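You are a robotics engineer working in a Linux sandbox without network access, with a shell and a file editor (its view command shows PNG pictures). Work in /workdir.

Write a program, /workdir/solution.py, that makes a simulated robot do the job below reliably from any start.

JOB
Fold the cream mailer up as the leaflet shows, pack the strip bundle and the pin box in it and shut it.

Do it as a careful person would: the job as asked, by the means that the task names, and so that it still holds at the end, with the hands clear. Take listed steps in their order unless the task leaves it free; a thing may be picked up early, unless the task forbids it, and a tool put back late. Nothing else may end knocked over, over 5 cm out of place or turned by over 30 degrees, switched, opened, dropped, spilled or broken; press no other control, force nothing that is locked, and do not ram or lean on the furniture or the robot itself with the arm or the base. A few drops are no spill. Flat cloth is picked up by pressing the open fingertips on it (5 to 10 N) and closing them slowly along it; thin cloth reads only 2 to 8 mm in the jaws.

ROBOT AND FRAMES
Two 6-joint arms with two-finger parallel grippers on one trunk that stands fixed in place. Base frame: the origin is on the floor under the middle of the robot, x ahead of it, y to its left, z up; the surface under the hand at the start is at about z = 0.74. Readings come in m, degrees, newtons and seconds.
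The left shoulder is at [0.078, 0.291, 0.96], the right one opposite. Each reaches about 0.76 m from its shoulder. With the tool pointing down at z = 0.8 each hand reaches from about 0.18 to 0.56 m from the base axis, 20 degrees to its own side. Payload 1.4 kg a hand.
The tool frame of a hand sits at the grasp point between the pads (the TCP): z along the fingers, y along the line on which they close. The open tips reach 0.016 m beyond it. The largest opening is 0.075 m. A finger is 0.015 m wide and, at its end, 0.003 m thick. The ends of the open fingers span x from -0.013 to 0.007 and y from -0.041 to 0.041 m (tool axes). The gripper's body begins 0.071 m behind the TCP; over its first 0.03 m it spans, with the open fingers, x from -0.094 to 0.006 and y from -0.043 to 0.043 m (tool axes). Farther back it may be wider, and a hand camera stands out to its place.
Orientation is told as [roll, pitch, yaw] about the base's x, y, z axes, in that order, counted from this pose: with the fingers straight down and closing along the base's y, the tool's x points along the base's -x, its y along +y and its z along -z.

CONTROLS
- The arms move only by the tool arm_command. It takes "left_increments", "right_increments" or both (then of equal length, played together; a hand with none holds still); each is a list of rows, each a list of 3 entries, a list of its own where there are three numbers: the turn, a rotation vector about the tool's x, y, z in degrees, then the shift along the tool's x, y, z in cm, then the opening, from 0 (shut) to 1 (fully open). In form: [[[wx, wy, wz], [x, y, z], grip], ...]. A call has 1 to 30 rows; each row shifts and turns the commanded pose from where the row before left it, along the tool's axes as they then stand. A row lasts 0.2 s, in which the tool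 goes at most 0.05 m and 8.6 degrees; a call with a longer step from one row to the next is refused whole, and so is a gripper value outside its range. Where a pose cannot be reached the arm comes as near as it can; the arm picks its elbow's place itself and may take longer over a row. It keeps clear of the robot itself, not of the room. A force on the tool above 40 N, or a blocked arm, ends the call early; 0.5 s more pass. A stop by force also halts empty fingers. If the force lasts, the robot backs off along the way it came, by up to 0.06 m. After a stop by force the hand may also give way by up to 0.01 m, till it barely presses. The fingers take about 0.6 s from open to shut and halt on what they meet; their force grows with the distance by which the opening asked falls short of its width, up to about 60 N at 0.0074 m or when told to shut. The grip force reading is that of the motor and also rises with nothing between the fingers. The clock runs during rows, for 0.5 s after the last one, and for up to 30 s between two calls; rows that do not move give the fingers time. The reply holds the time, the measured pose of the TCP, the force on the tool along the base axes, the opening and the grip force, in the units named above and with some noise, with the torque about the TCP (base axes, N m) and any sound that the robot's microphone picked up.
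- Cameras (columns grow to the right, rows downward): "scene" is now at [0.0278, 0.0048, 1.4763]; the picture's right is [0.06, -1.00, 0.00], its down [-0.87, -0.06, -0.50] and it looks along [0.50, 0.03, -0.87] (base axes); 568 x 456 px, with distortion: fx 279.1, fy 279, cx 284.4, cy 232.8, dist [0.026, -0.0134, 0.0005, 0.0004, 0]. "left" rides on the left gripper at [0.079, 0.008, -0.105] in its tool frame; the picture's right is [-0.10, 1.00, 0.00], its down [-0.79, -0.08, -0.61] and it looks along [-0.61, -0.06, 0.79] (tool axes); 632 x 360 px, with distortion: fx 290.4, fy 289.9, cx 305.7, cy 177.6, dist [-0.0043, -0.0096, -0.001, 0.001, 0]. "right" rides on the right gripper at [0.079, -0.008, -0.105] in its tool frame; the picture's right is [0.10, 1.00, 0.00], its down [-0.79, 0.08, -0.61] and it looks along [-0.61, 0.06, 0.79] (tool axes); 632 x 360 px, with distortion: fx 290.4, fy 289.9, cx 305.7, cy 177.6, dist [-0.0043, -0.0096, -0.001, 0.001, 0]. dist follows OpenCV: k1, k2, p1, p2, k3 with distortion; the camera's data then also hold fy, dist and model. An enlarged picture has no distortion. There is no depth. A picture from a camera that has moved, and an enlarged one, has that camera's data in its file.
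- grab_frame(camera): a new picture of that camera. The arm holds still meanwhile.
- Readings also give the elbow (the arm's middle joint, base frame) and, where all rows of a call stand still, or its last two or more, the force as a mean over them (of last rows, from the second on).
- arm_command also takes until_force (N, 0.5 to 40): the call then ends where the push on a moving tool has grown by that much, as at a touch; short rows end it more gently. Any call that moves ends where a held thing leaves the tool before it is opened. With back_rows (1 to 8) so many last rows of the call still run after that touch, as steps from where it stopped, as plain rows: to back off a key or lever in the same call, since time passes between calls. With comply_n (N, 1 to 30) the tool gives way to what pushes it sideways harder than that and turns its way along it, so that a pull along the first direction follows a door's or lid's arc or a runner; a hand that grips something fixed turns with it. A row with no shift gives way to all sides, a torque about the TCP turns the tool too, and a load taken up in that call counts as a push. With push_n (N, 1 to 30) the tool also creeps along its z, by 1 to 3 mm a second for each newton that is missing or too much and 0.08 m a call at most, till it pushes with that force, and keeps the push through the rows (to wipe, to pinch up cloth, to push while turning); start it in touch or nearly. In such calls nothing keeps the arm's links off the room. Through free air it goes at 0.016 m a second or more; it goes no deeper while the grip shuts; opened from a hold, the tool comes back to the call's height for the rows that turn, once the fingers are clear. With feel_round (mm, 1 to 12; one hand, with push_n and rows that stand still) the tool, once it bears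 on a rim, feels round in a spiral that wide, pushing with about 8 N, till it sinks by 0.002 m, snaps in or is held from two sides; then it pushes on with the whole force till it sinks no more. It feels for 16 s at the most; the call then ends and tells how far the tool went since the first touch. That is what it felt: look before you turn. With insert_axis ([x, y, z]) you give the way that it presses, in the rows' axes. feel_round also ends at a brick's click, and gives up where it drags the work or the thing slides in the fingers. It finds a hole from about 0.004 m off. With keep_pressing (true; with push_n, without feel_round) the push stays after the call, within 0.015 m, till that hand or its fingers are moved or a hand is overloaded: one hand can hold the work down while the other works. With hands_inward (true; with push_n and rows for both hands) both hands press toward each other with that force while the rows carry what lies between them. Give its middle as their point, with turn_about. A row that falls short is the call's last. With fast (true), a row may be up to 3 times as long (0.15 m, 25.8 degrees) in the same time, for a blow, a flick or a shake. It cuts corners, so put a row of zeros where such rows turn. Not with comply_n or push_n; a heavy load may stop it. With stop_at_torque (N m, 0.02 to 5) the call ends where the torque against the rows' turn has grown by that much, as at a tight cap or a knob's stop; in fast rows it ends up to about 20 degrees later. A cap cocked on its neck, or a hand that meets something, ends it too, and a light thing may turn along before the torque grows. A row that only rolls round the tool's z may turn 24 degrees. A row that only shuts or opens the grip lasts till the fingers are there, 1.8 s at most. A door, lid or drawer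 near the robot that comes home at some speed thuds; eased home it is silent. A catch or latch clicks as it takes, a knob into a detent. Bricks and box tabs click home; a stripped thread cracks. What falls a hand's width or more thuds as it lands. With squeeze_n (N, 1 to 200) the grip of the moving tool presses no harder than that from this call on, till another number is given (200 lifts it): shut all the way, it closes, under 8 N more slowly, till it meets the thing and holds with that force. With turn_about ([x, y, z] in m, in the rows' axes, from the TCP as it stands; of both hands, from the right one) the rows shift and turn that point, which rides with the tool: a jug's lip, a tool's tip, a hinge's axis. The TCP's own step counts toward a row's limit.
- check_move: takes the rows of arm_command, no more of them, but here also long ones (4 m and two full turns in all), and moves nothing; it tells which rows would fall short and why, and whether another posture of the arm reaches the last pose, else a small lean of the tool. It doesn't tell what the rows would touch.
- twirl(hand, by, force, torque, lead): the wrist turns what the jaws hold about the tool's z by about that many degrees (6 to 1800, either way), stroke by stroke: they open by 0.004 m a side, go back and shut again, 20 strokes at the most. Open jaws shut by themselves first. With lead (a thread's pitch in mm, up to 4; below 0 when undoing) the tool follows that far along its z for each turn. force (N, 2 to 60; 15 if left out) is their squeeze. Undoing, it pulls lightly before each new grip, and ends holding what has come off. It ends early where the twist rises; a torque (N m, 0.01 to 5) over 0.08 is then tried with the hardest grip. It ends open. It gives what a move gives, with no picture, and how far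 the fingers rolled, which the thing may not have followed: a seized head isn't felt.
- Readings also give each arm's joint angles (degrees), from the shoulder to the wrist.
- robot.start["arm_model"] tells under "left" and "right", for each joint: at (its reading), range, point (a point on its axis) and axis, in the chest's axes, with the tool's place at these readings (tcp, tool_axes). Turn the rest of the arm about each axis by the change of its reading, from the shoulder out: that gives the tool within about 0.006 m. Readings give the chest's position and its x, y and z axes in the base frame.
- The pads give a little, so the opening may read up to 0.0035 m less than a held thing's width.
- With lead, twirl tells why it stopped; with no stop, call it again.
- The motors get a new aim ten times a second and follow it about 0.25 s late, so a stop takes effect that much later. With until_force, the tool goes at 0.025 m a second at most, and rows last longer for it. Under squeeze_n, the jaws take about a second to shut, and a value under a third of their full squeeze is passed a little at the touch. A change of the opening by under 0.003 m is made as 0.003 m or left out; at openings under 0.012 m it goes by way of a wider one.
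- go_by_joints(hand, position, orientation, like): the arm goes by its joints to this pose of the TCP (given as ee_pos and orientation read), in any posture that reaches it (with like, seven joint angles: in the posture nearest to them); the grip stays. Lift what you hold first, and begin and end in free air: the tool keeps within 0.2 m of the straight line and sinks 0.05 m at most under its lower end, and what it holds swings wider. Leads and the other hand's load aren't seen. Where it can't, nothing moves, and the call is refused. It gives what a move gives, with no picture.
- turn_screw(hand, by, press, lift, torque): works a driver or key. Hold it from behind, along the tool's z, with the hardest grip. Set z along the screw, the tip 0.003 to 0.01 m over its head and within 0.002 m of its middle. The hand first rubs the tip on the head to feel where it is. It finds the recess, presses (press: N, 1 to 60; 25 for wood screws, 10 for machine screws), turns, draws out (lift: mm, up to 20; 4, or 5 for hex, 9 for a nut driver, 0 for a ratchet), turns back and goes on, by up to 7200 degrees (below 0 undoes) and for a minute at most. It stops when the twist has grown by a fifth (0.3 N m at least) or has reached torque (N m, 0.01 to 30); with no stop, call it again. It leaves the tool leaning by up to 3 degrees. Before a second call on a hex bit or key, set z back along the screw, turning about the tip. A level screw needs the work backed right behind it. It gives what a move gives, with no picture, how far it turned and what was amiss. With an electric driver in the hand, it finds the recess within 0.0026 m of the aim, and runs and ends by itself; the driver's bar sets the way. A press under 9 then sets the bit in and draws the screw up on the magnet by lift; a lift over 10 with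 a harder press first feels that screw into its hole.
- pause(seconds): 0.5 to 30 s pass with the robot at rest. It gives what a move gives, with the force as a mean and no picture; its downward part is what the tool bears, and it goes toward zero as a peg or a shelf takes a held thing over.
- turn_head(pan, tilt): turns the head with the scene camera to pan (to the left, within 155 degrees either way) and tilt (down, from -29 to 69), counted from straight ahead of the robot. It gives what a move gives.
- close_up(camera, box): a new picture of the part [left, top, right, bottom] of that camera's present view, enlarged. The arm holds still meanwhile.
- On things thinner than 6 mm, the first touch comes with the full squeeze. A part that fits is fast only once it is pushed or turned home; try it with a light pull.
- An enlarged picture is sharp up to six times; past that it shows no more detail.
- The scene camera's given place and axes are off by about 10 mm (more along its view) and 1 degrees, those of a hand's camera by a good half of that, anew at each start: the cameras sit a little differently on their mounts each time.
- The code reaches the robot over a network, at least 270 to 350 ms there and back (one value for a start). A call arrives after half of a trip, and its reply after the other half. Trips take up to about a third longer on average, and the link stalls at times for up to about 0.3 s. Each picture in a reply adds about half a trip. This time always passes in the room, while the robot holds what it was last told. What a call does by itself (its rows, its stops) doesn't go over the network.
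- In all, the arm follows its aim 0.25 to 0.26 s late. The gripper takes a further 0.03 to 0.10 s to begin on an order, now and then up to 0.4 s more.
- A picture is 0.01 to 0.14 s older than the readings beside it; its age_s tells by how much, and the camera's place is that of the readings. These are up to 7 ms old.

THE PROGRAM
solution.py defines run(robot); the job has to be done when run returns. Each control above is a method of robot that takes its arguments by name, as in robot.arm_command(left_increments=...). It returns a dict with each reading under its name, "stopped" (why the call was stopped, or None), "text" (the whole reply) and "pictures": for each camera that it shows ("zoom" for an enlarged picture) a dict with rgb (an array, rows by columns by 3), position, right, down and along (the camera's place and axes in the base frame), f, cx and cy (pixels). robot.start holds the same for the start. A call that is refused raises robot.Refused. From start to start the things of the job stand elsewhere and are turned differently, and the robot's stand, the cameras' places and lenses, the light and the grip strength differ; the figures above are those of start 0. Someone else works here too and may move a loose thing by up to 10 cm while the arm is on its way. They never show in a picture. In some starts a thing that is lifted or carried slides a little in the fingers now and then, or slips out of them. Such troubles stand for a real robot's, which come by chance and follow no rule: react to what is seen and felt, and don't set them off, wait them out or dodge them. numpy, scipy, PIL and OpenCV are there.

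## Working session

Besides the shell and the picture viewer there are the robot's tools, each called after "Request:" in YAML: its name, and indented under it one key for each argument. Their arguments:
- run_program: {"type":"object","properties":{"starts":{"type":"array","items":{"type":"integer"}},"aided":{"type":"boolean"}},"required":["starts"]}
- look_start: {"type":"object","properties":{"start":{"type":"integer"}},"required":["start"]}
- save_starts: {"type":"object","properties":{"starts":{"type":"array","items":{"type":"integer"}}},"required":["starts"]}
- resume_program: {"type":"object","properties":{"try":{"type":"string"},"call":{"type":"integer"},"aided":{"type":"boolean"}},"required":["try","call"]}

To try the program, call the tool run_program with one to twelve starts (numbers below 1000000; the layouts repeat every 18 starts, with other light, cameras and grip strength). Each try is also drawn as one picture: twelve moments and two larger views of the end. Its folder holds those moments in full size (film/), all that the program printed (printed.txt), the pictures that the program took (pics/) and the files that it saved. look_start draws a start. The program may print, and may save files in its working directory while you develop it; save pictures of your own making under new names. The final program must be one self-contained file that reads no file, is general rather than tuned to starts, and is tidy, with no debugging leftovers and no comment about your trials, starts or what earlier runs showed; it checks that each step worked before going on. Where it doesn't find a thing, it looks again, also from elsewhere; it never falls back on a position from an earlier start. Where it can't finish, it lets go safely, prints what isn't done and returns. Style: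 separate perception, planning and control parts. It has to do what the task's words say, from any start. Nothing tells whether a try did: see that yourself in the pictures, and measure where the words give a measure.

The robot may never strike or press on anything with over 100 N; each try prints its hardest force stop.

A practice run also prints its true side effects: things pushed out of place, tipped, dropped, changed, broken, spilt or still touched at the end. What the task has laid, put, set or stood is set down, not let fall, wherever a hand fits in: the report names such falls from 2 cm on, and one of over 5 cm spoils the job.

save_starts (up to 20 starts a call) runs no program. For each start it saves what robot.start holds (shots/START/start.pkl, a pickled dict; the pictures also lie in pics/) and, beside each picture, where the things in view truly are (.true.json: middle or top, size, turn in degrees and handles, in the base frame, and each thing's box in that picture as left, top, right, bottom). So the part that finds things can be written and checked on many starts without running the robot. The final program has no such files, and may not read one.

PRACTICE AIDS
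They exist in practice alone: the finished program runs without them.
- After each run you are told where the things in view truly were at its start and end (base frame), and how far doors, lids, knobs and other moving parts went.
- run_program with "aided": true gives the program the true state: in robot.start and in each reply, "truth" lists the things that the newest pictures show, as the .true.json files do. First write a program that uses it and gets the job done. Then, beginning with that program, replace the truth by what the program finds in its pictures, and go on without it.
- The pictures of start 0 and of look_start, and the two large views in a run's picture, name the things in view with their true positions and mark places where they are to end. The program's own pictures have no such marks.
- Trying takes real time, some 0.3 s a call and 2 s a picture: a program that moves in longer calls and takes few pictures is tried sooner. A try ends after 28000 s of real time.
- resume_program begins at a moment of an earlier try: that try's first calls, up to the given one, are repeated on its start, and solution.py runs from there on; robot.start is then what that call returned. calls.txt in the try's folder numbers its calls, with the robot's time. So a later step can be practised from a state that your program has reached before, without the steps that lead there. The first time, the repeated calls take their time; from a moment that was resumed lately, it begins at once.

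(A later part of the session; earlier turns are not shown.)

```bash
cd /workdir && cat src/a_geo.py src/b_model.py
```

```text
import functools
import itertools
import math
import re
from collections import namedtuple

import cv2
import numpy as np
from scipy import ndimage
from scipy.optimize import least_squares
from scipy.sparse import csr_matrix
from scipy.sparse.csgraph import shortest_path
from scipy.spatial import cKDTree
from scipy.spatial.distance import cdist
from scipy.spatial.transform import Rotation

MM = 0.001
X, Y, Z = np.eye(3)


class Trouble(Exception):
    """A step cannot be carried on as planned."""


# ================================================================ geometry

def mm(x, y, z=0.0):
    return np.array([x, y, z]) * MM


def unit(v):
    v = np.asarray(v, float)
    return v / np.linalg.norm(v)


def turn(axis, degrees):
    x, y, z = unit(axis)
    K = np.array([[0, -z, y], [z, 0, -x], [-y, x, 0]])
    a = np.radians(degrees)[..., None, None]
    return np.eye(3) + np.sin(a) * K + (1 - np.cos(a)) * (K @ K)


def turn_vector(R):
    return Rotation.from_matrix(R).as_rotvec()


def angle_between(A, B):
    return math.degrees(np.linalg.norm(turn_vector(A[:3, :3].T @ B[:3, :3])))


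def wrapped(degrees):
    return (degrees + 180) % 360 - 180


def pose(R, p):
    T = np.zeros(np.shape(R)[:-2] + (4, 4))
    T[..., :3, :3], T[..., :3, 3], T[..., 3, 3] = R, p, 1
    return T


def inverse(T):
    return pose(T[:3, :3].T, -T[:3, :3].T @ T[:3, 3])


def carried(T, points):
    """Points taken along by a pose, or by each of an array of poses."""
    return np.asarray(points, float) @ np.swapaxes(T[..., :3, :3], -1, -2) + (T[:3, 3] if T.ndim == 2 else T[..., None, :3, 3])


def shifted(T, by):
    return pose(T[:3, :3], T[:3, 3] + by)


def swung(axis, degrees, about):
    R = turn(axis, degrees)
    return pose(R, about - R @ about)


def between(A, B, share):
    R = A[:3, :3] @ Rotation.from_rotvec(share * turn_vector(A[:3, :3].T @ B[:3, :3])).as_matrix()
    return pose(R, A[:3, 3] + share * (B[:3, 3] - A[:3, 3]))


def twist(d, about):
    """The motion made of a small turn d[:3] about a point and a shift d[3:]."""
    R = Rotation.from_rotvec(d[:3]).as_matrix()
    return pose(R, about - R @ about + d[3:])


def untwist(A, B, about):
    """The turn about a point and the shift that take pose B to pose A."""
    D = A @ inverse(B)
    return np.r_[turn_vector(D[:3, :3]), carried(D, about) - about]


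def spread(degrees, millimetres):
    """Standard deviations of a pose: three turns, three shifts."""
    return np.r_[np.radians(np.broadcast_to(degrees, 3)), MM * np.broadcast_to(millimetres, 3)]


def heading(v):
    return math.degrees(math.atan2(v[1], v[0]))


def level(degrees):
    return turn(Z, degrees)[:, 0]


def in_polygon(xy, loop):
    a, b = loop[None], np.roll(loop, -1, 0)[None]
    x, y = xy[:, :1], xy[:, 1:2]
    spans = (a[..., 1] > y) != (b[..., 1] > y)
    cross = a[..., 0] + (y - a[..., 1]) * (b[..., 0] - a[..., 0]) / (b[..., 1] - a[..., 1] + 1e-12)
    return np.sum(spans & (x < cross), 1) % 2 == 1


def along_sides(loop, step):
    return np.vstack([np.linspace(a, b, math.ceil(np.linalg.norm(b - a) / step), endpoint=False) for a, b in zip(loop, np.roll(loop, -1, 0))])


def fill(loop, step):
    """Points all over a polygon and along its sides."""
    grid = lattice(*[np.arange(a + step / 2, b, step) for a, b in zip(loop.min(0), loop.max(0))]).reshape(-1, 2)
    return np.vstack([grid[in_polygon(grid, loop)], along_sides(loop, step)])


def lattice(*axes):
    return np.stack(np.meshgrid(*axes, indexing='ij'), -1)


def block(x, y, z):
    return lattice(x, y, z).reshape(-1, 3) * MM


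def standing_at(x, y, yaw, z):
    return pose(turn(Z, yaw), np.stack(np.broadcast_arrays(x, y, z), -1))


def spot_of(T):
    """x, y and yaw of a pose."""
    return np.r_[T[:2, 3], heading(T[:3, 0])]


def apart(A, B):
    """How far two poses are from each other, with a turn counted at 0.15 m from the middle."""
    return np.linalg.norm(A[:3, 3] - B[:3, 3]) + 0.15 * math.radians(angle_between(A, B))


def least(cost, start, scale, rounds=10, count=400):
    """Where a cost, given for many trials at once, is least: a random search that narrows down."""
    rng, best = np.random.default_rng(0), np.array(start, float)
    for k in range(rounds):
        trials = np.vstack([best, best + rng.normal(size=(count, len(best))) * scale * 0.73 ** k])
        best = trials[np.argmin(cost(trials))]
    return best


# ================================================================ the mailer
TABLE = 0.74
HALF = 0.0015   # half the board's thickness


def _arc(cx, cy, rx, ry, a0, a1, n):
    return [(cx + rx * math.cos(a), cy + ry * math.sin(a)) for a in np.radians(np.linspace(a0, a1, n))]


def _mirror(pts):
    return [(-x, y) for x, y in pts]


def _panels():
    """name -> (parent, hinge point, hinge axis, outline in mm, indices of outline edges that are creases)."""
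    notch = _arc(0, -115, 11, 11, 180, 0, 7)
    tuck = [(77.4, 225.3)] + _arc(53.4, 253.9, 24, 24, 0, 90, 5)
    out = {
        'floor': (None, (0, 0), (1, 0), [(-93.3, -56.5), (93.3, -56.5), (93.3, 56.5), (-93.3, 56.5)], (0, 1, 2, 3)),
        'front': ('floor', (0, -56.5), (-1, 0), [(-90, -56.5), (-90, -115)] + notch + [(90, -115), (90, -56.5)], (-1,)),
        'back': ('floor', (0, 56.5), (1, 0), [(90, 56.5), (90, 115.6), (-90, 115.6), (-90, 56.5)], (1, -1)),
        'lid': ('back', (0, 115.6), (1, 0), [(82, 115.6), (82, 225.3), (-82, 225.3), (-82, 115.6)], (0, 1, 2, 3)),
        'tuck': ('lid', (0, 225.3), (1, 0), tuck + _mirror(tuck)[::-1], (-1,)),
    }
    ear = [(89.8, 59.6), (138.2, 59.6), (142, 63.2), (142, 97.6), (117, 111.4), (89.8, 113.4)]
    side = {
        'ear_f': ('front', 89.8, [(x, -y) for x, y in ear], (-1,)),
        'ear_b': ('back', 89.8, ear, (-1,)),
        'outer': ('floor', 93.3, [(93.3, -58), (152.2, -58), (152.2, 58), (93.3, 58)], (1, 3)),
        'top': ('outer', 152.2, [(152.2, -53.8), (158.8, -53.5), (158.8, 53.5), (152.2, 53.8)], (1, 3)),
        'inner': ('top', 158.8, [(158.8, -53.5), (215.7, -50.8), (215.7, 50.8), (158.8, 53.5)], (-1,)),
        'wing': ('lid', 82, [(82, 117.6), (90, 119.4), (99.5, 123.8), (109.5, 132.4), (120, 144.7), (131.8, 165),
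                             (131.8, 201), (82, 218.7)], (-1,)),
    }
    for s, tag in ((1, '+'), (-1, '-')):
        for name, (parent, x, pts, creases) in side.items():
            parent += tag if parent in side else ''
            out[name + tag] = (parent, (s * x, 0), (0, -s), pts if s > 0 else _mirror(pts), creases)
    return out


PANELS = _panels()
NAMES = list(PANELS)
FOLDS = NAMES[1:]
ROLLED = {'ear_f': 90, 'ear_b': 90, 'outer': 90, 'top': 81, 'inner': 99}     # the creases of a finished side wall
PINCHED = {'outer': 90, 'top': 70, 'inner': 110}                             # those of one whose tabs are not yet in
LOCKED = {'front': 88, 'back': 88}                                           # the walls that it holds by their ears
SHUT = {'front': 89, 'back': 91, 'lid': 91, 'tuck': 88}


def sided(name, side):
    return name + '+-'[side < 0]


def spans(*names):
    """All the angles that some creases can have."""
    ends = {'front': (0, 95), 'back': (0, 100), 'lid': (-15, 95), 'tuck': (0, 120), 'ear_f': (-30, 130), 'ear_b': (-30, 130), 'outer': (0, 90), 'wing': (0, 115)}
    return {name: ends[name.rstrip('+-')] for name in names}


class Shape:
    """The panels in metres, with points along their cut edges and their creases that the pictures are matched to."""

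    def __init__(self):
        self.outline, self.hinge, self.sheet, self.slab, below, marks = {}, {}, {}, {}, {}, []
        for k, (name, (parent, at, axis, outline, creases)) in enumerate(PANELS.items()):
            loop = self.outline[name] = np.array(outline, float) * MM
            self.hinge[name] = (mm(*at), np.r_[axis, 0.0])
            self.sheet[name] = fill(loop, 0.008) @ np.eye(3)[:2]
            rim = along_sides(loop, 0.02) @ np.eye(3)[:2]
            self.slab[name] = np.hstack([rim + HALF * Z, rim - HALF * Z]).reshape(-1, 3)
            below[name] = below[parent] + [name] if parent else []
            after = np.roll(loop, -1, 0)
            sense = np.sign(np.sum(loop[:, 0] * after[:, 1] - loop[:, 1] * after[:, 0]))
            for i, (a, b) in enumerate(zip(loop, after)):
                count = max(1, round(np.linalg.norm(b - a) / 0.006))
                crease = i in np.mod(creases, len(loop))
                if not crease or (parent and i == len(loop) - 1):
                    outward = sense * unit([b[1] - a[1], a[0] - b[0], 0])
                    marks += [(np.r_[a + (j + 0.5) / count * (b - a), 0], outward, k, crease) for j in range(count)]
        self.points, self.normals, self.owners, self.creases = map(np.array, zip(*marks))
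        self.moved_by = np.array([[fold in below[name] for fold in FOLDS] for name in NAMES])


SHAPE = Shape()


class Mailer:
    """Where the mailer's floor lies (T) and how far each crease is folded (degrees)."""

    def __init__(self, T, angles=None):
        self.T = T.copy()
        self.angles = {name: 0.0 for name in FOLDS}
        self.angles.update(angles or {})
        self.support = []    # for each picture that it was fitted to: the edges found, and those sought

    def with_angles(self, changes):
        return Mailer(self.T, {**self.angles, **changes})

    def borne_out(self):
        """The share of its edges that the first picture showed."""
        found, sought = self.support[0]
        return found / max(sought, 40)

    def locked(self, side):
        return self.angles[sided('inner', side)] == ROLLED['inner']

    def loose(self):
        """The creases that no finished side wall holds."""
        held = [sided(name, side) for side in (1, -1) if self.locked(side) for name in ROLLED]
        return [name for name in FOLDS if name not in held and not (held and name in LOCKED)]

    def frames(self):
        out = {'floor': self.T}
        for name in FOLDS:
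            at, axis = SHAPE.hinge[name]
            R = turn(axis, self.angles[name])
            out[name] = out[PANELS[name][0]] @ pose(R, at - R @ at)
        return out

    def at(self, x, y, z=0.0, panel='floor'):
        """The place of a point given in mm on the flat blank, carried along by a panel."""
        T = self.T if panel == 'floor' else self.frames()[panel]
        return carried(T, mm(x, y, z))

    def slabs(self):
        return [carried(T, SHAPE.slab[name]) for name, T in self.frames().items()]

    def cloud(self):
        return np.vstack([carried(T, SHAPE.sheet[name]) for name, T in self.frames().items()])


# The things to pack: length, width and height (mm).
ITEMS = {'strip bundle': (115, 38, 17), 'pin box': (75, 45, 17)}
ON_TRAY, ON_TABLE = TABLE + 0.016, TABLE + 0.0085    # the height of their middles


def lies_packed(mailer, name, T):
    """Whether an item lies on the mailer's floor and leaves room for the wings and the tuck flap."""
    length, width, _ = np.array(ITEMS[name]) / 2
    x, y, _ = carried(inverse(mailer.T) @ T, block((-length, length), (-width, width), (0,))).T / MM
    return np.abs(x).max() < 80 and y.min() > -53 and y.max() < 64


def springs_back_to(degrees):
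    """The angle at which a crease comes to rest after it was held folded so far for a few seconds."""
    return max(0.0, 0.62 * degrees - 8)
```

```bash
cd /workdir && cat src/c_vision.py
```

```text
# ================================================================ perception

def paint(image, uv, value):
    """Fills the hull of some places in an image."""
    if len(uv) > 2:
        cv2.fillConvexPoly(image, cv2.convexHull(np.rint(uv * 8).astype(np.int32)), value, shift=3)


class View:
    """A picture, with its camera's lens and pose (x right, y down, z along)."""

    def __init__(self, picture):
        self.rgb = np.asarray(picture['rgb'])
        U, _, V = np.linalg.svd(np.c_[picture['right'], picture['down'], picture['along']])
        self.told = pose(U @ V, picture['position'])
        self.T = self.told.copy()
        self.f = np.array([picture['f'], picture.get('fy', picture['f'])], float)
        self.c = np.array([picture['cx'], picture['cy']], float)
        self.dist = np.array(picture.get('dist', np.zeros(5)), float)
        self.size = np.array(self.rgb.shape[1::-1])
        self.smooth = cv2.GaussianBlur(self.rgb.astype(np.float32), (0, 0), 0.7)
        logs = np.log(self.smooth + 25)
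        self.light, self.tint, self.redness = logs[..., 0], logs[..., 0] - logs[..., 2], logs[..., 0] - logs[..., 1]
        self.warm = self.card = self.blue = None
        self.hidden = np.zeros(self.rgb.shape[:2], bool)
        self.spread = spread(1e-4, 1e-3)

    def local(self, points):
        return (points - self.T[:3, 3]) @ self.T[:3, :3]

    def pixel(self, C):
        z = np.maximum(C[..., 2], 1e-3)
        x, y = np.clip(C[..., 0] / z, -1.6, 1.6), np.clip(C[..., 1] / z, -1.6, 1.6)
        k1, k2, p1, p2, k3 = self.dist
        r2 = x * x + y * y
        k = 1 + r2 * (k1 + r2 * (k2 + r2 * k3))
        xy = np.stack([x * k + 2 * p1 * x * y + p2 * (r2 + 2 * x * x),
                       y * k + p1 * (r2 + 2 * y * y) + 2 * p2 * x * y], -1)
        return xy * self.f + self.c

    def project(self, points):
        return self.pixel(self.local(points))

    def rays(self, uv):
        uv = np.asarray(uv, float)
        C = np.concatenate([(uv - self.c) / self.f, np.ones(uv.shape[:-1] + (1,))], -1)
        for _ in range(5):
            C[..., :2] += (uv - self.pixel(C)) / self.f
        return C @ self.T[:3, :3].T

    def on_plane(self, uv, z):
        d = self.rays(uv)
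        return self.T[:3, 3] + d * ((z - self.T[2, 3]) / d[..., 2:])

    def sample(self, image, uv):
        return ndimage.map_coordinates(image, [uv[..., 1], uv[..., 0]], order=1, mode='nearest')

    def open_at(self, uv, margin=3):
        inside = np.all((uv > margin) & (uv < self.size - 1 - margin), -1)
        ij = np.clip(np.rint(uv).astype(int), 0, self.size - 1)
        return inside & ~self.hidden[ij[..., 1], ij[..., 0]]

    def slope(self, points, normals):
        """How far each point moves along its image normal (pixels) for a shift of the point (m)."""
        C, n = self.local(points), normals * self.f
        return (np.c_[n, -np.sum(n * C[:, :2], 1) / C[:, 2]] / C[:, 2:]) @ self.T[:3, :3].T

    def cover(self, parts):
        """The pixels that some convex parts take up."""
        mask = np.zeros(self.hidden.shape, np.uint8)
        for part in parts:
            C = self.local(part)
            paint(mask, self.pixel(C[C[:, 2] > 0.004]), 1)
        return mask > 0

    def hide(self, parts):
        self.hidden |= ndimage.binary_dilation(self.cover(parts), iterations=3)

    def table_tint(self, parts=()):
        """The tint of the bare table in this camera's pictures."""
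        uv = self.project(lattice(np.arange(0.28, 0.62, 0.005), np.arange(-0.3, 0.6, 0.005), [TABLE]).reshape(-1, 3))
        uv = uv[self.open_at(uv) & (self.sample(self.cover(parts).astype(float), uv) == 0)]
        if len(uv) < 50:
            raise Trouble('the table is not in view')
        return np.percentile(self.sample(self.tint, uv), 35)

    def weigh(self, table_tint):
        """Tells card from table: it is warmer in colour, or so bright that it has lost its colour. Glare also pales what is blue."""
        self.warm = self.tint - table_tint + 0.25 * np.clip((self.smooth[..., 0] - 232) / 23, 0, 1)
        self.card = np.clip((self.warm - 0.08) / 0.04, -1, 1)
        blue = self.smooth[..., 2] + 25
        self.blue = blue * (1 - np.exp(self.tint - table_tint)) - np.interp(blue, (190, 260), (17, 0))
        return self

    def hide_balls(self, balls):
        mask, C = np.zeros(self.hidden.shape, np.uint8), self.local(balls[:, :3])
        for (u, v), centre, radius in zip(self.pixel(C), C, balls[:, 3]):
            if centre[2] > 0.4 * np.linalg.norm(centre):
                cv2.circle(mask, (round(u), round(v)), round(self.f[0] * (radius + 0.003) / centre[2]), 1, -1)
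        self.hidden |= mask > 0


def find_edges(view, image, uv, normals, reach):
    """Along each normal, the offset in pixels of the best high-to-low step, and whether there is one."""
    s = np.arange(-reach - 1, reach + 1.01, 0.5)
    line = uv[:, None] + normals[:, None] * s[None, :, None]
    across = normals[:, None, ::-1] * [1, -1]
    value = sum(view.sample(image, line + k * across) for k in (-1.5, 0, 1.5)) / 3
    drop = value[:, :-4] - value[:, 4:]
    s = s[2:-2]
    peak = (drop[:, 1:-1] >= drop[:, :-2]) & (drop[:, 1:-1] >= drop[:, 2:]) & view.open_at(line[:, 3:-3])
    score = np.where(peak, np.minimum(drop[:, 1:-1], 0.2) * np.exp(-0.5 * (s[1:-1] / reach) ** 2), 0)
    k = score.argmax(1) + 1
    i = np.arange(len(k))
    a, b, c = drop[i, k - 1], drop[i, k], drop[i, k + 1]
    fine = np.clip(0.5 * (a - c) / np.minimum(a - 2 * b + c, -1e-9), -0.5, 0.5)
    return s[k] + 0.5 * fine, score.max(1) > 0.03


def robust_step(J, errors, H0, pull, reach):
    """One step of a fit that discounts stray edges; gives the step and its information matrix."""
    step = np.zeros(len(H0))
    for scale in (reach, 0.5 * reach, 0.3 * reach, 0.3 * reach):
        w = 1 / (1 + ((errors - J @ step) / max(scale, 0.7)) ** 2) ** 2 / max(1.0, 0.4 * reach) ** 2
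        H = H0 + J.T @ (J * w[:, None])
        step = np.linalg.solve(H, J.T @ (w * errors) - H0 @ pull)
    return step, H


# The outline of one finger as the hand's camera sees it: tool x, distance from the pad, tool z (mm).
FINGER_OUTLINE = np.array([(-45, 1.7, -29), (-7.2, 0, 16), (6, 0, 16), (6, 2.6, 16), (6.1, 7.3, -10.6), (6.6, 24.5, -52.9)])
TIP = np.array([0, 0, 0.016])


def fit_mount(view, mount, width):
    """The camera's pose in the tool frame, from where the open fingers show. None if they do not."""
    cuts = [(i, (k + 0.5) / count) for i, count in enumerate((14, 4, 1, 10, 14)) for k in range(count)]
    along = np.array([FINGER_OUTLINE[i + 1] - FINGER_OUTLINE[i] for i, _ in cuts]) * MM
    points = np.array([FINGER_OUTLINE[i] * MM + s * d for (i, s), d in zip(cuts, along)]) + Y * width / 2
    points, along = np.r_[points, points * [1, -1, 1]], np.r_[along, along * [-1, 1, -1]]
    dark = -np.log(view.smooth.mean(2) + 60)
    H0 = np.diag(spread(0.5, 6) ** -2)
    view.T = mount.copy()
    for reach in (30, 25, 20, 14, 10, 6, 4, 3, 2, 2):
        uv = view.project(points)
        t = view.project(points + 0.01 * along) - uv
        normals = t[:, ::-1] * [1, -1] / np.linalg.norm(t, axis=1, keepdims=True)
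        normals *= np.sign(normals[25, 0])
        offset, ok = find_edges(view, dark, uv, normals, reach)
        g = view.slope(points, normals)
        step, _ = robust_step(-np.c_[np.cross(points - TIP, g), g][ok], offset[ok], H0, untwist(view.T, mount, TIP), reach)
        view.T = twist(step, TIP) @ view.T
    return view.T.copy() if np.mean(ok & (np.abs(offset) < 1.2)) > 0.8 else None


def hand_parts(width):
    """The gripper as convex parts (corner points in the tool frame)."""
    sections = [(16, -7.2, 0, 2.6), (-10.6, -29.5, 1, 7.3), (-38, -53, 2, 18.5), (-56, -94, 2.5, 25), (-64, -94, 2.5, 25)]
    rings = [block((back, 6.3), (inner, outer), (z,)) + Y * width / 2 for z, back, inner, outer in sections]
    finger = [np.r_[a, b] for a, b in zip(rings, rings[1:])]
    rack = max(48, width / 2 / MM + 25)
    return finger + [part * [1, -1, 1] for part in finger] + [
        block((-96, 8), (-rack, rack), (-62, -92)), block((-74, -14), (-30, 30), (-92, -190)),
        block((72, 98), (-14, 14), (-100, -130)), block((-14, 72), (-8, 8), (-116, -130))]


def unhidden(frames, eye, points, owners):
    """Which of some points on the mailer no other panel hides."""
    ok = np.ones(len(points), bool)
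    for k, name in enumerate(NAMES):
        W = inverse(frames[name])
        e, q = carried(W, eye), carried(W, points)
        near = np.flatnonzero(ok & (owners != k) & (q[:, 2] * np.sign(e[2]) < 0.5 * HALF))
        s = (e[2] - HALF * np.sign(e[2])) / (e[2] - q[near, 2])
        ok[near[in_polygon(e[:2] + s[:, None] * (q[near, :2] - e[:2]), SHAPE.outline[name])]] = False
    return ok


Edges = namedtuple('Edges', 'points uv normals owners offsets found cover')


def seek_edges(mailer, view, reach):
    """The mailer's edges as a view should show them, and how far off it does show them.

    Its outline is a step in colour; a cut edge that faces the camera is a dark stripe."""
    frames, eye = mailer.frames(), view.T[:3, 3]
    F = np.array([frames[name] for name in NAMES])[SHAPE.owners]
    P = np.einsum('nij,nj->ni', F[:, :3, :3], SHAPE.points) + F[:, :3, 3]
    out, face = np.einsum('nij,nj->ni', F[:, :3, :3], SHAPE.normals), F[:, :3, 2]
    dot = lambda a, b: np.sum(a * b, 1, keepdims=True)
    lift = HALF * face * np.sign(dot(face, eye - P))
    across = np.cross(np.cross(face, out), P - eye)
    across /= np.linalg.norm(across, axis=1, keepdims=True) + 1e-9
    across *= np.sign(dot(across, np.where(dot(out, eye - P) > 0, -lift, out)))
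    uv = view.project(P)
    along = view.project(P + MM * np.cross(face, out)) - uv
    n = along[:, ::-1] * [1, -1] / (np.linalg.norm(along, axis=1, keepdims=True) + 1e-9)
    n *= np.sign(dot(n, view.project(P + MM * across) - uv))
    stripe = dot(n, view.project(P - lift) - view.project(P + lift))
    crease, cover = SHAPE.creases, view.cover(mailer.slabs())
    covered = lambda points, normals: view.sample(cover.astype(np.float32), view.project(points) + 3 * normals) > 0.3
    rim = P + np.where(crease[:, None], HALF * across, -lift * np.sign(stripe))
    dark = ~crease & (stripe[:, 0] > 0.8)
    dark[dark] = unhidden(frames, eye, (P + MM * out)[dark], SHAPE.owners[dark])
    kinds = [(view.warm, rim, n, ~covered(rim, n)), (view.warm, P - HALF * across, -n, crease & ~covered(P - HALF * across, -n)),
             (view.light, P + lift, n, dark), (view.light, rim, -n, dark & covered(rim, n))]
    columns = []
    for image, points, normals, wanted in kinds:
        uv = view.project(points)
        use = wanted & view.open_at(uv) & (view.local(points)[:, 2] > 0.03)
        columns.append((points[use], uv[use], normals[use], SHAPE.owners[use], *find_edges(view, image, uv[use], normals[use], reach)))
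    return Edges(*map(np.concatenate, zip(*columns)), cover)


def fit_mailer(start, views, box_spread, angle_spread, reaches=(10, 6, 4, 3, 2, 2)):
    """Moves the mailer, its creases and the cameras till the cut edges lie on those in the pictures."""
    m = Mailer(start.T, start.angles)
    nf = len(FOLDS)
    size = 6 + nf + 6 * len(views)
    sd = np.concatenate([box_spread, np.radians([angle_spread.get(name, 0.01) for name in FOLDS])] + [v.spread for v in views])
    first = [v.T.copy() for v in views]
    for reach in reaches:
        frames = m.frames()
        pull = np.concatenate([untwist(m.T, start.T, m.T[:3, 3]), np.radians([m.angles[k] - start.angles[k] for k in FOLDS])]
                              + [untwist(v.T, T, v.T[:3, 3]) for v, T in zip(views, first)])
        rows, errors, m.support = [], [], []
        for i, v in enumerate(views):
            P, _, n, owner, offset, ok, _ = seek_edges(m, v, reach)
            m.support.append((int(np.sum(ok & (np.abs(offset) < 1.5))), len(ok)))
            P, n, owner = P[ok], n[ok], owner[ok]
            g = v.slope(P, n)
            J = np.zeros((len(P), size))
            J[:, :6] = np.c_[np.cross(P - m.T[:3, 3], g), g]
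            for j, name in enumerate(FOLDS):
                T, (at, axis) = frames[name], SHAPE.hinge[name]
                J[:, 6 + j] = SHAPE.moved_by[owner, j] * (np.cross(P - carried(T, at), g) @ (T[:3, :3] @ axis))
            J[:, 6 + nf + 6 * i:12 + nf + 6 * i] = -np.c_[np.cross(P - v.T[:3, 3], g), g]
            rows.append(J)
            errors.append(offset[ok])
        step, H = robust_step(np.vstack(rows), np.concatenate(errors), np.diag(sd ** -2), pull, reach)
        m.T = twist(step[:6], m.T[:3, 3]) @ m.T
        for j, name in enumerate(FOLDS):
            m.angles[name] += math.degrees(step[6 + j])
        for i, v in enumerate(views):
            v.T = twist(step[6 + nf + 6 * i:12 + nf + 6 * i], v.T[:3, 3]) @ v.T
    m.cov = np.linalg.inv(H)
    return m


def agreement(mailer, views):
    """How well the pictures bear a state of the mailer out: edges found, less those missed, and card where card should be."""
    total = 0
    for view in views:
        edges = seek_edges(mailer, view, 2.5)
        pixel = np.linalg.norm(view.T[:3, 3] - mailer.T[:3, 3]) / view.f[0]
        total += np.sum(2 * edges.found * np.exp(-0.5 * (edges.offsets / 1.5) ** 2) - 0.8)
        total += view.card[edges.cover & ~view.hidden].sum() * (pixel / 0.007) ** 2
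    return total


def search_folds(mailer, views, ranges):
    """Tries each doubtful crease over its range of angles, and keeps those that suit the pictures best.

    A side flap is tried straight and bent, as it rests after it was rolled part of the way or all of it."""
    for name, (low, high) in ranges.items():
        bends = [{'top' + name[-1]: top, 'inner' + name[-1]: inner} for top, inner in ((2, 2), (25, 25), (48, 62), (78, 101))]
        trials = [mailer.with_angles({name: angle, **bend}) for angle in np.arange(low, high + 1, 2.5) for bend in (bends if 'outer' in name else [{}])]
        mailer = max(trials, key=lambda trial: agreement(trial, views) - 0.05 * abs(trial.angles[name] - mailer.angles[name]))
    return mailer


def refit(mailer, views, ranges):
    """The mailer near where it is taken to be, with the creases that have a range of angles given, as the pictures show it.

    It is fitted once with trust in these creases' angles and once without, and the better fit is kept."""
    box_spread, cameras, loose = spread((0.2, 0.2, 2), (5, 5, 1)), [view.T for view in views], dict.fromkeys(mailer.loose(), 1.5)
    ranges, fits = {name: ends for name, ends in ranges.items() if name in loose}, []
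    for doubts in [{}] + [{name: (high - low) / 2 for name, (low, high) in ranges.items()}] * bool(ranges):
        rough = fit_mailer(mailer, views, box_spread, {**loose, **doubts})
        fine = fit_mailer(search_folds(rough, views, ranges), views, box_spread, loose, (4, 3, 2, 2))
        fits.append((agreement(fine, views), fine, views[0].T))
        for view, T in zip(views, cameras):
            view.T = T
    _, best, views[0].T = max(fits, key=lambda fit: fit[0])
    best.angles.update({name: angle for name, angle in mailer.angles.items() if name not in loose})
    return best


def match_parts(view, score, parts, T, turns, reach, step):
    """Shifts and turns a thing, made of (convex part, weight), to where it covers the highest scores. Gives its pose and how well it fits."""
    eye, centre = view.T[:3, 3], T[:3, 3]
    shadow = lambda P: ((eye + (P - eye) * (centre[2] - eye[2]) / (P[:, 2:] - eye[2]) - centre) / step)[:, 1::-1]
    trials = [swung(Z, angle, centre) @ T for angle in turns]
    shadows = [[(shadow(carried(trial, part)), weight) for part, weight in parts] for trial in trials]
    n, m = math.ceil(max(np.abs(uv).max() for shapes in shadows for uv, _ in shapes)), math.ceil(reach / step)
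    axis = np.arange(-n - m, n + m + 1) * step
    places = centre + lattice(axis, axis, [0])[:, :, 0]
    uv = view.project(places)
    seen = view.open_at(uv) & (view.local(places)[..., 2] > 0.02)
    field, results = (view.sample(score, uv) * seen).astype(np.float32), []
    for trial, shapes in zip(trials, shadows):
        template = np.zeros((2 * n + 1, 2 * n + 1), np.float32)
        for outline, weight in shapes:
            paint(template, outline + n, weight)
        _, top, _, (j, i) = cv2.minMaxLoc(cv2.matchTemplate(field, template, cv2.TM_CCORR))
        patch = np.s_[i:i + 2 * n + 1, j:j + 2 * n + 1]
        fit = min(np.sum(weights * field[patch]) / np.sum(np.abs(weights) * np.maximum(seen[patch], 0.4)) for weights in (template, template > 0))
        results.append((top, shifted(trial, np.array([i - m, j - m, 0]) * step), fit))
    return max(results, key=lambda result: result[0])[1:]


def find_mailer(mailer, view, reach, turns):
    """The mailer, folded as it is taken to be, wherever within reach a view shows it best."""
    parts = [(slab, 1) for slab in Mailer(np.eye(4), mailer.angles).slabs()]
    T, _ = match_parts(view, view.card, parts, mailer.T, np.arange(-turns, turns, 3), reach, 0.004)
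    return Mailer(T, mailer.angles)


def find_item(name, view, T, reach):
    """Where a thing to pack lies, within reach of a pose: the bundle has two red ends, the pin box is blue. None if it does not show."""
    length, width, height = np.array(ITEMS[name]) / 2
    slab = lambda a, b, margin=0: block((a - margin, b + margin), (-width - margin, width + margin), (-height, height))
    parts = [(slab(-length, length, 9), -0.6), (slab(-length, length), 1)]
    if name == 'strip bundle':
        score, parts = (view.redness - 0.4) / 0.15, parts + [(slab(-0.3 * length, 0.3 * length), 0)]
    else:
        score = view.blue / 7
    lettering = 1 + 2 * round(0.0035 * view.f[0] / np.linalg.norm(view.local(T[:3, 3])))
    score = np.clip(ndimage.grey_closing(score, max(3, lettering)), -1, 1)
    T, _ = match_parts(view, score, parts, T, np.arange(0, 180, 6), reach, 0.003)
    T, fit = match_parts(view, score, parts, T, np.arange(-7, 7.1, 1), 0.012, 0.001)
    return T if fit > (0.3 if reach < 0.2 else 0.45) else None


class Surroundings:
    """What else stands on the table, from a picture of it all, and the front edge.

    What lies round the items is low; what hides the view far back is tall; the rest are heaps."""
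    LOW, HEAP, TALL, STEP = TABLE + 0.028, TABLE + 0.075, TABLE + 0.3, 0.004

    def __init__(self, view, mailer, items):
        self.xs, self.ys = np.arange(0.1, 0.95, self.STEP), np.arange(-0.6, 0.8, self.STEP)
        places = lattice(self.xs, self.ys, [TABLE])[:, :, 0]
        uv, x = view.project(places), places[..., 0]
        on_mailer = ndimage.binary_dilation(view.cover(mailer.slabs()), iterations=4)
        seen = view.open_at(uv) & (view.sample(on_mailer.astype(float), uv) == 0)
        light, warm = view.sample(view.light, uv), view.sample(view.warm, uv)
        marks = seen & ((ndimage.gaussian_gradient_magnitude(light, 1) > 0.035) | (np.abs(warm) > 0.1))
        middle = seen & (np.abs(places[..., 1] - 0.1) < 0.38)
        barred = (np.sum(marks & middle, 1) > 0.7 * middle.sum(1)) & (self.xs < 0.35)
        self.front = self.xs[barred].max(initial=self.xs[0])
        self.marks = marks & (x > self.front + 0.01)
        closed = ndimage.binary_fill_holes(ndimage.binary_closing(self.marks, iterations=4))
        solid = closed & ndimage.binary_dilation(ndimage.binary_opening(closed, np.ones((9, 9))), iterations=5)
        labels, _ = ndimage.label(solid)
        near_items = cdist(places.reshape(-1, 3), [T[:3, 3] for T in items]).min(1).reshape(x.shape) < 0.06
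        low = solid & np.isin(labels, labels[near_items]) | near_items
        behind, bearing = solid & ~low & (x > 0.4), np.degrees(np.arctan2(places[..., 1] - view.T[1, 3], x - view.T[0, 3]))
        tall = behind & np.isin(np.rint(bearing), np.rint(bearing[behind & (x > 0.87), None]) + np.arange(-3, 4))
        self.to_low, self.to_heap, self.to_tall = map(self.distances, (low, behind, tall))

    def distances(self, mask):
        """How far each cell is from a mask; below zero inside it."""
        return (ndimage.distance_transform_edt(~mask) - ndimage.distance_transform_edt(mask)) * self.STEP

    def cells(self, points):
        return tuple(np.clip(np.rint((points[..., k] - axis[0]) / self.STEP).astype(int), 0, len(axis) - 1) for k, axis in enumerate((self.xs, self.ys)))

    def clearance(self, points, low=True):
        """How far points are from these things, or from all but the low ones."""
        cells, kinds = self.cells(points), [(self.to_tall, self.TALL), (self.to_heap, self.HEAP)] + low * [(self.to_low, self.LOW)]
        gaps = [(far[cells], points[..., 2] - top) for far, top in kinds]
        return np.min([np.where(above > 0, np.hypot(np.maximum(beside, 0), above), beside) for beside, above in gaps], 0)
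```

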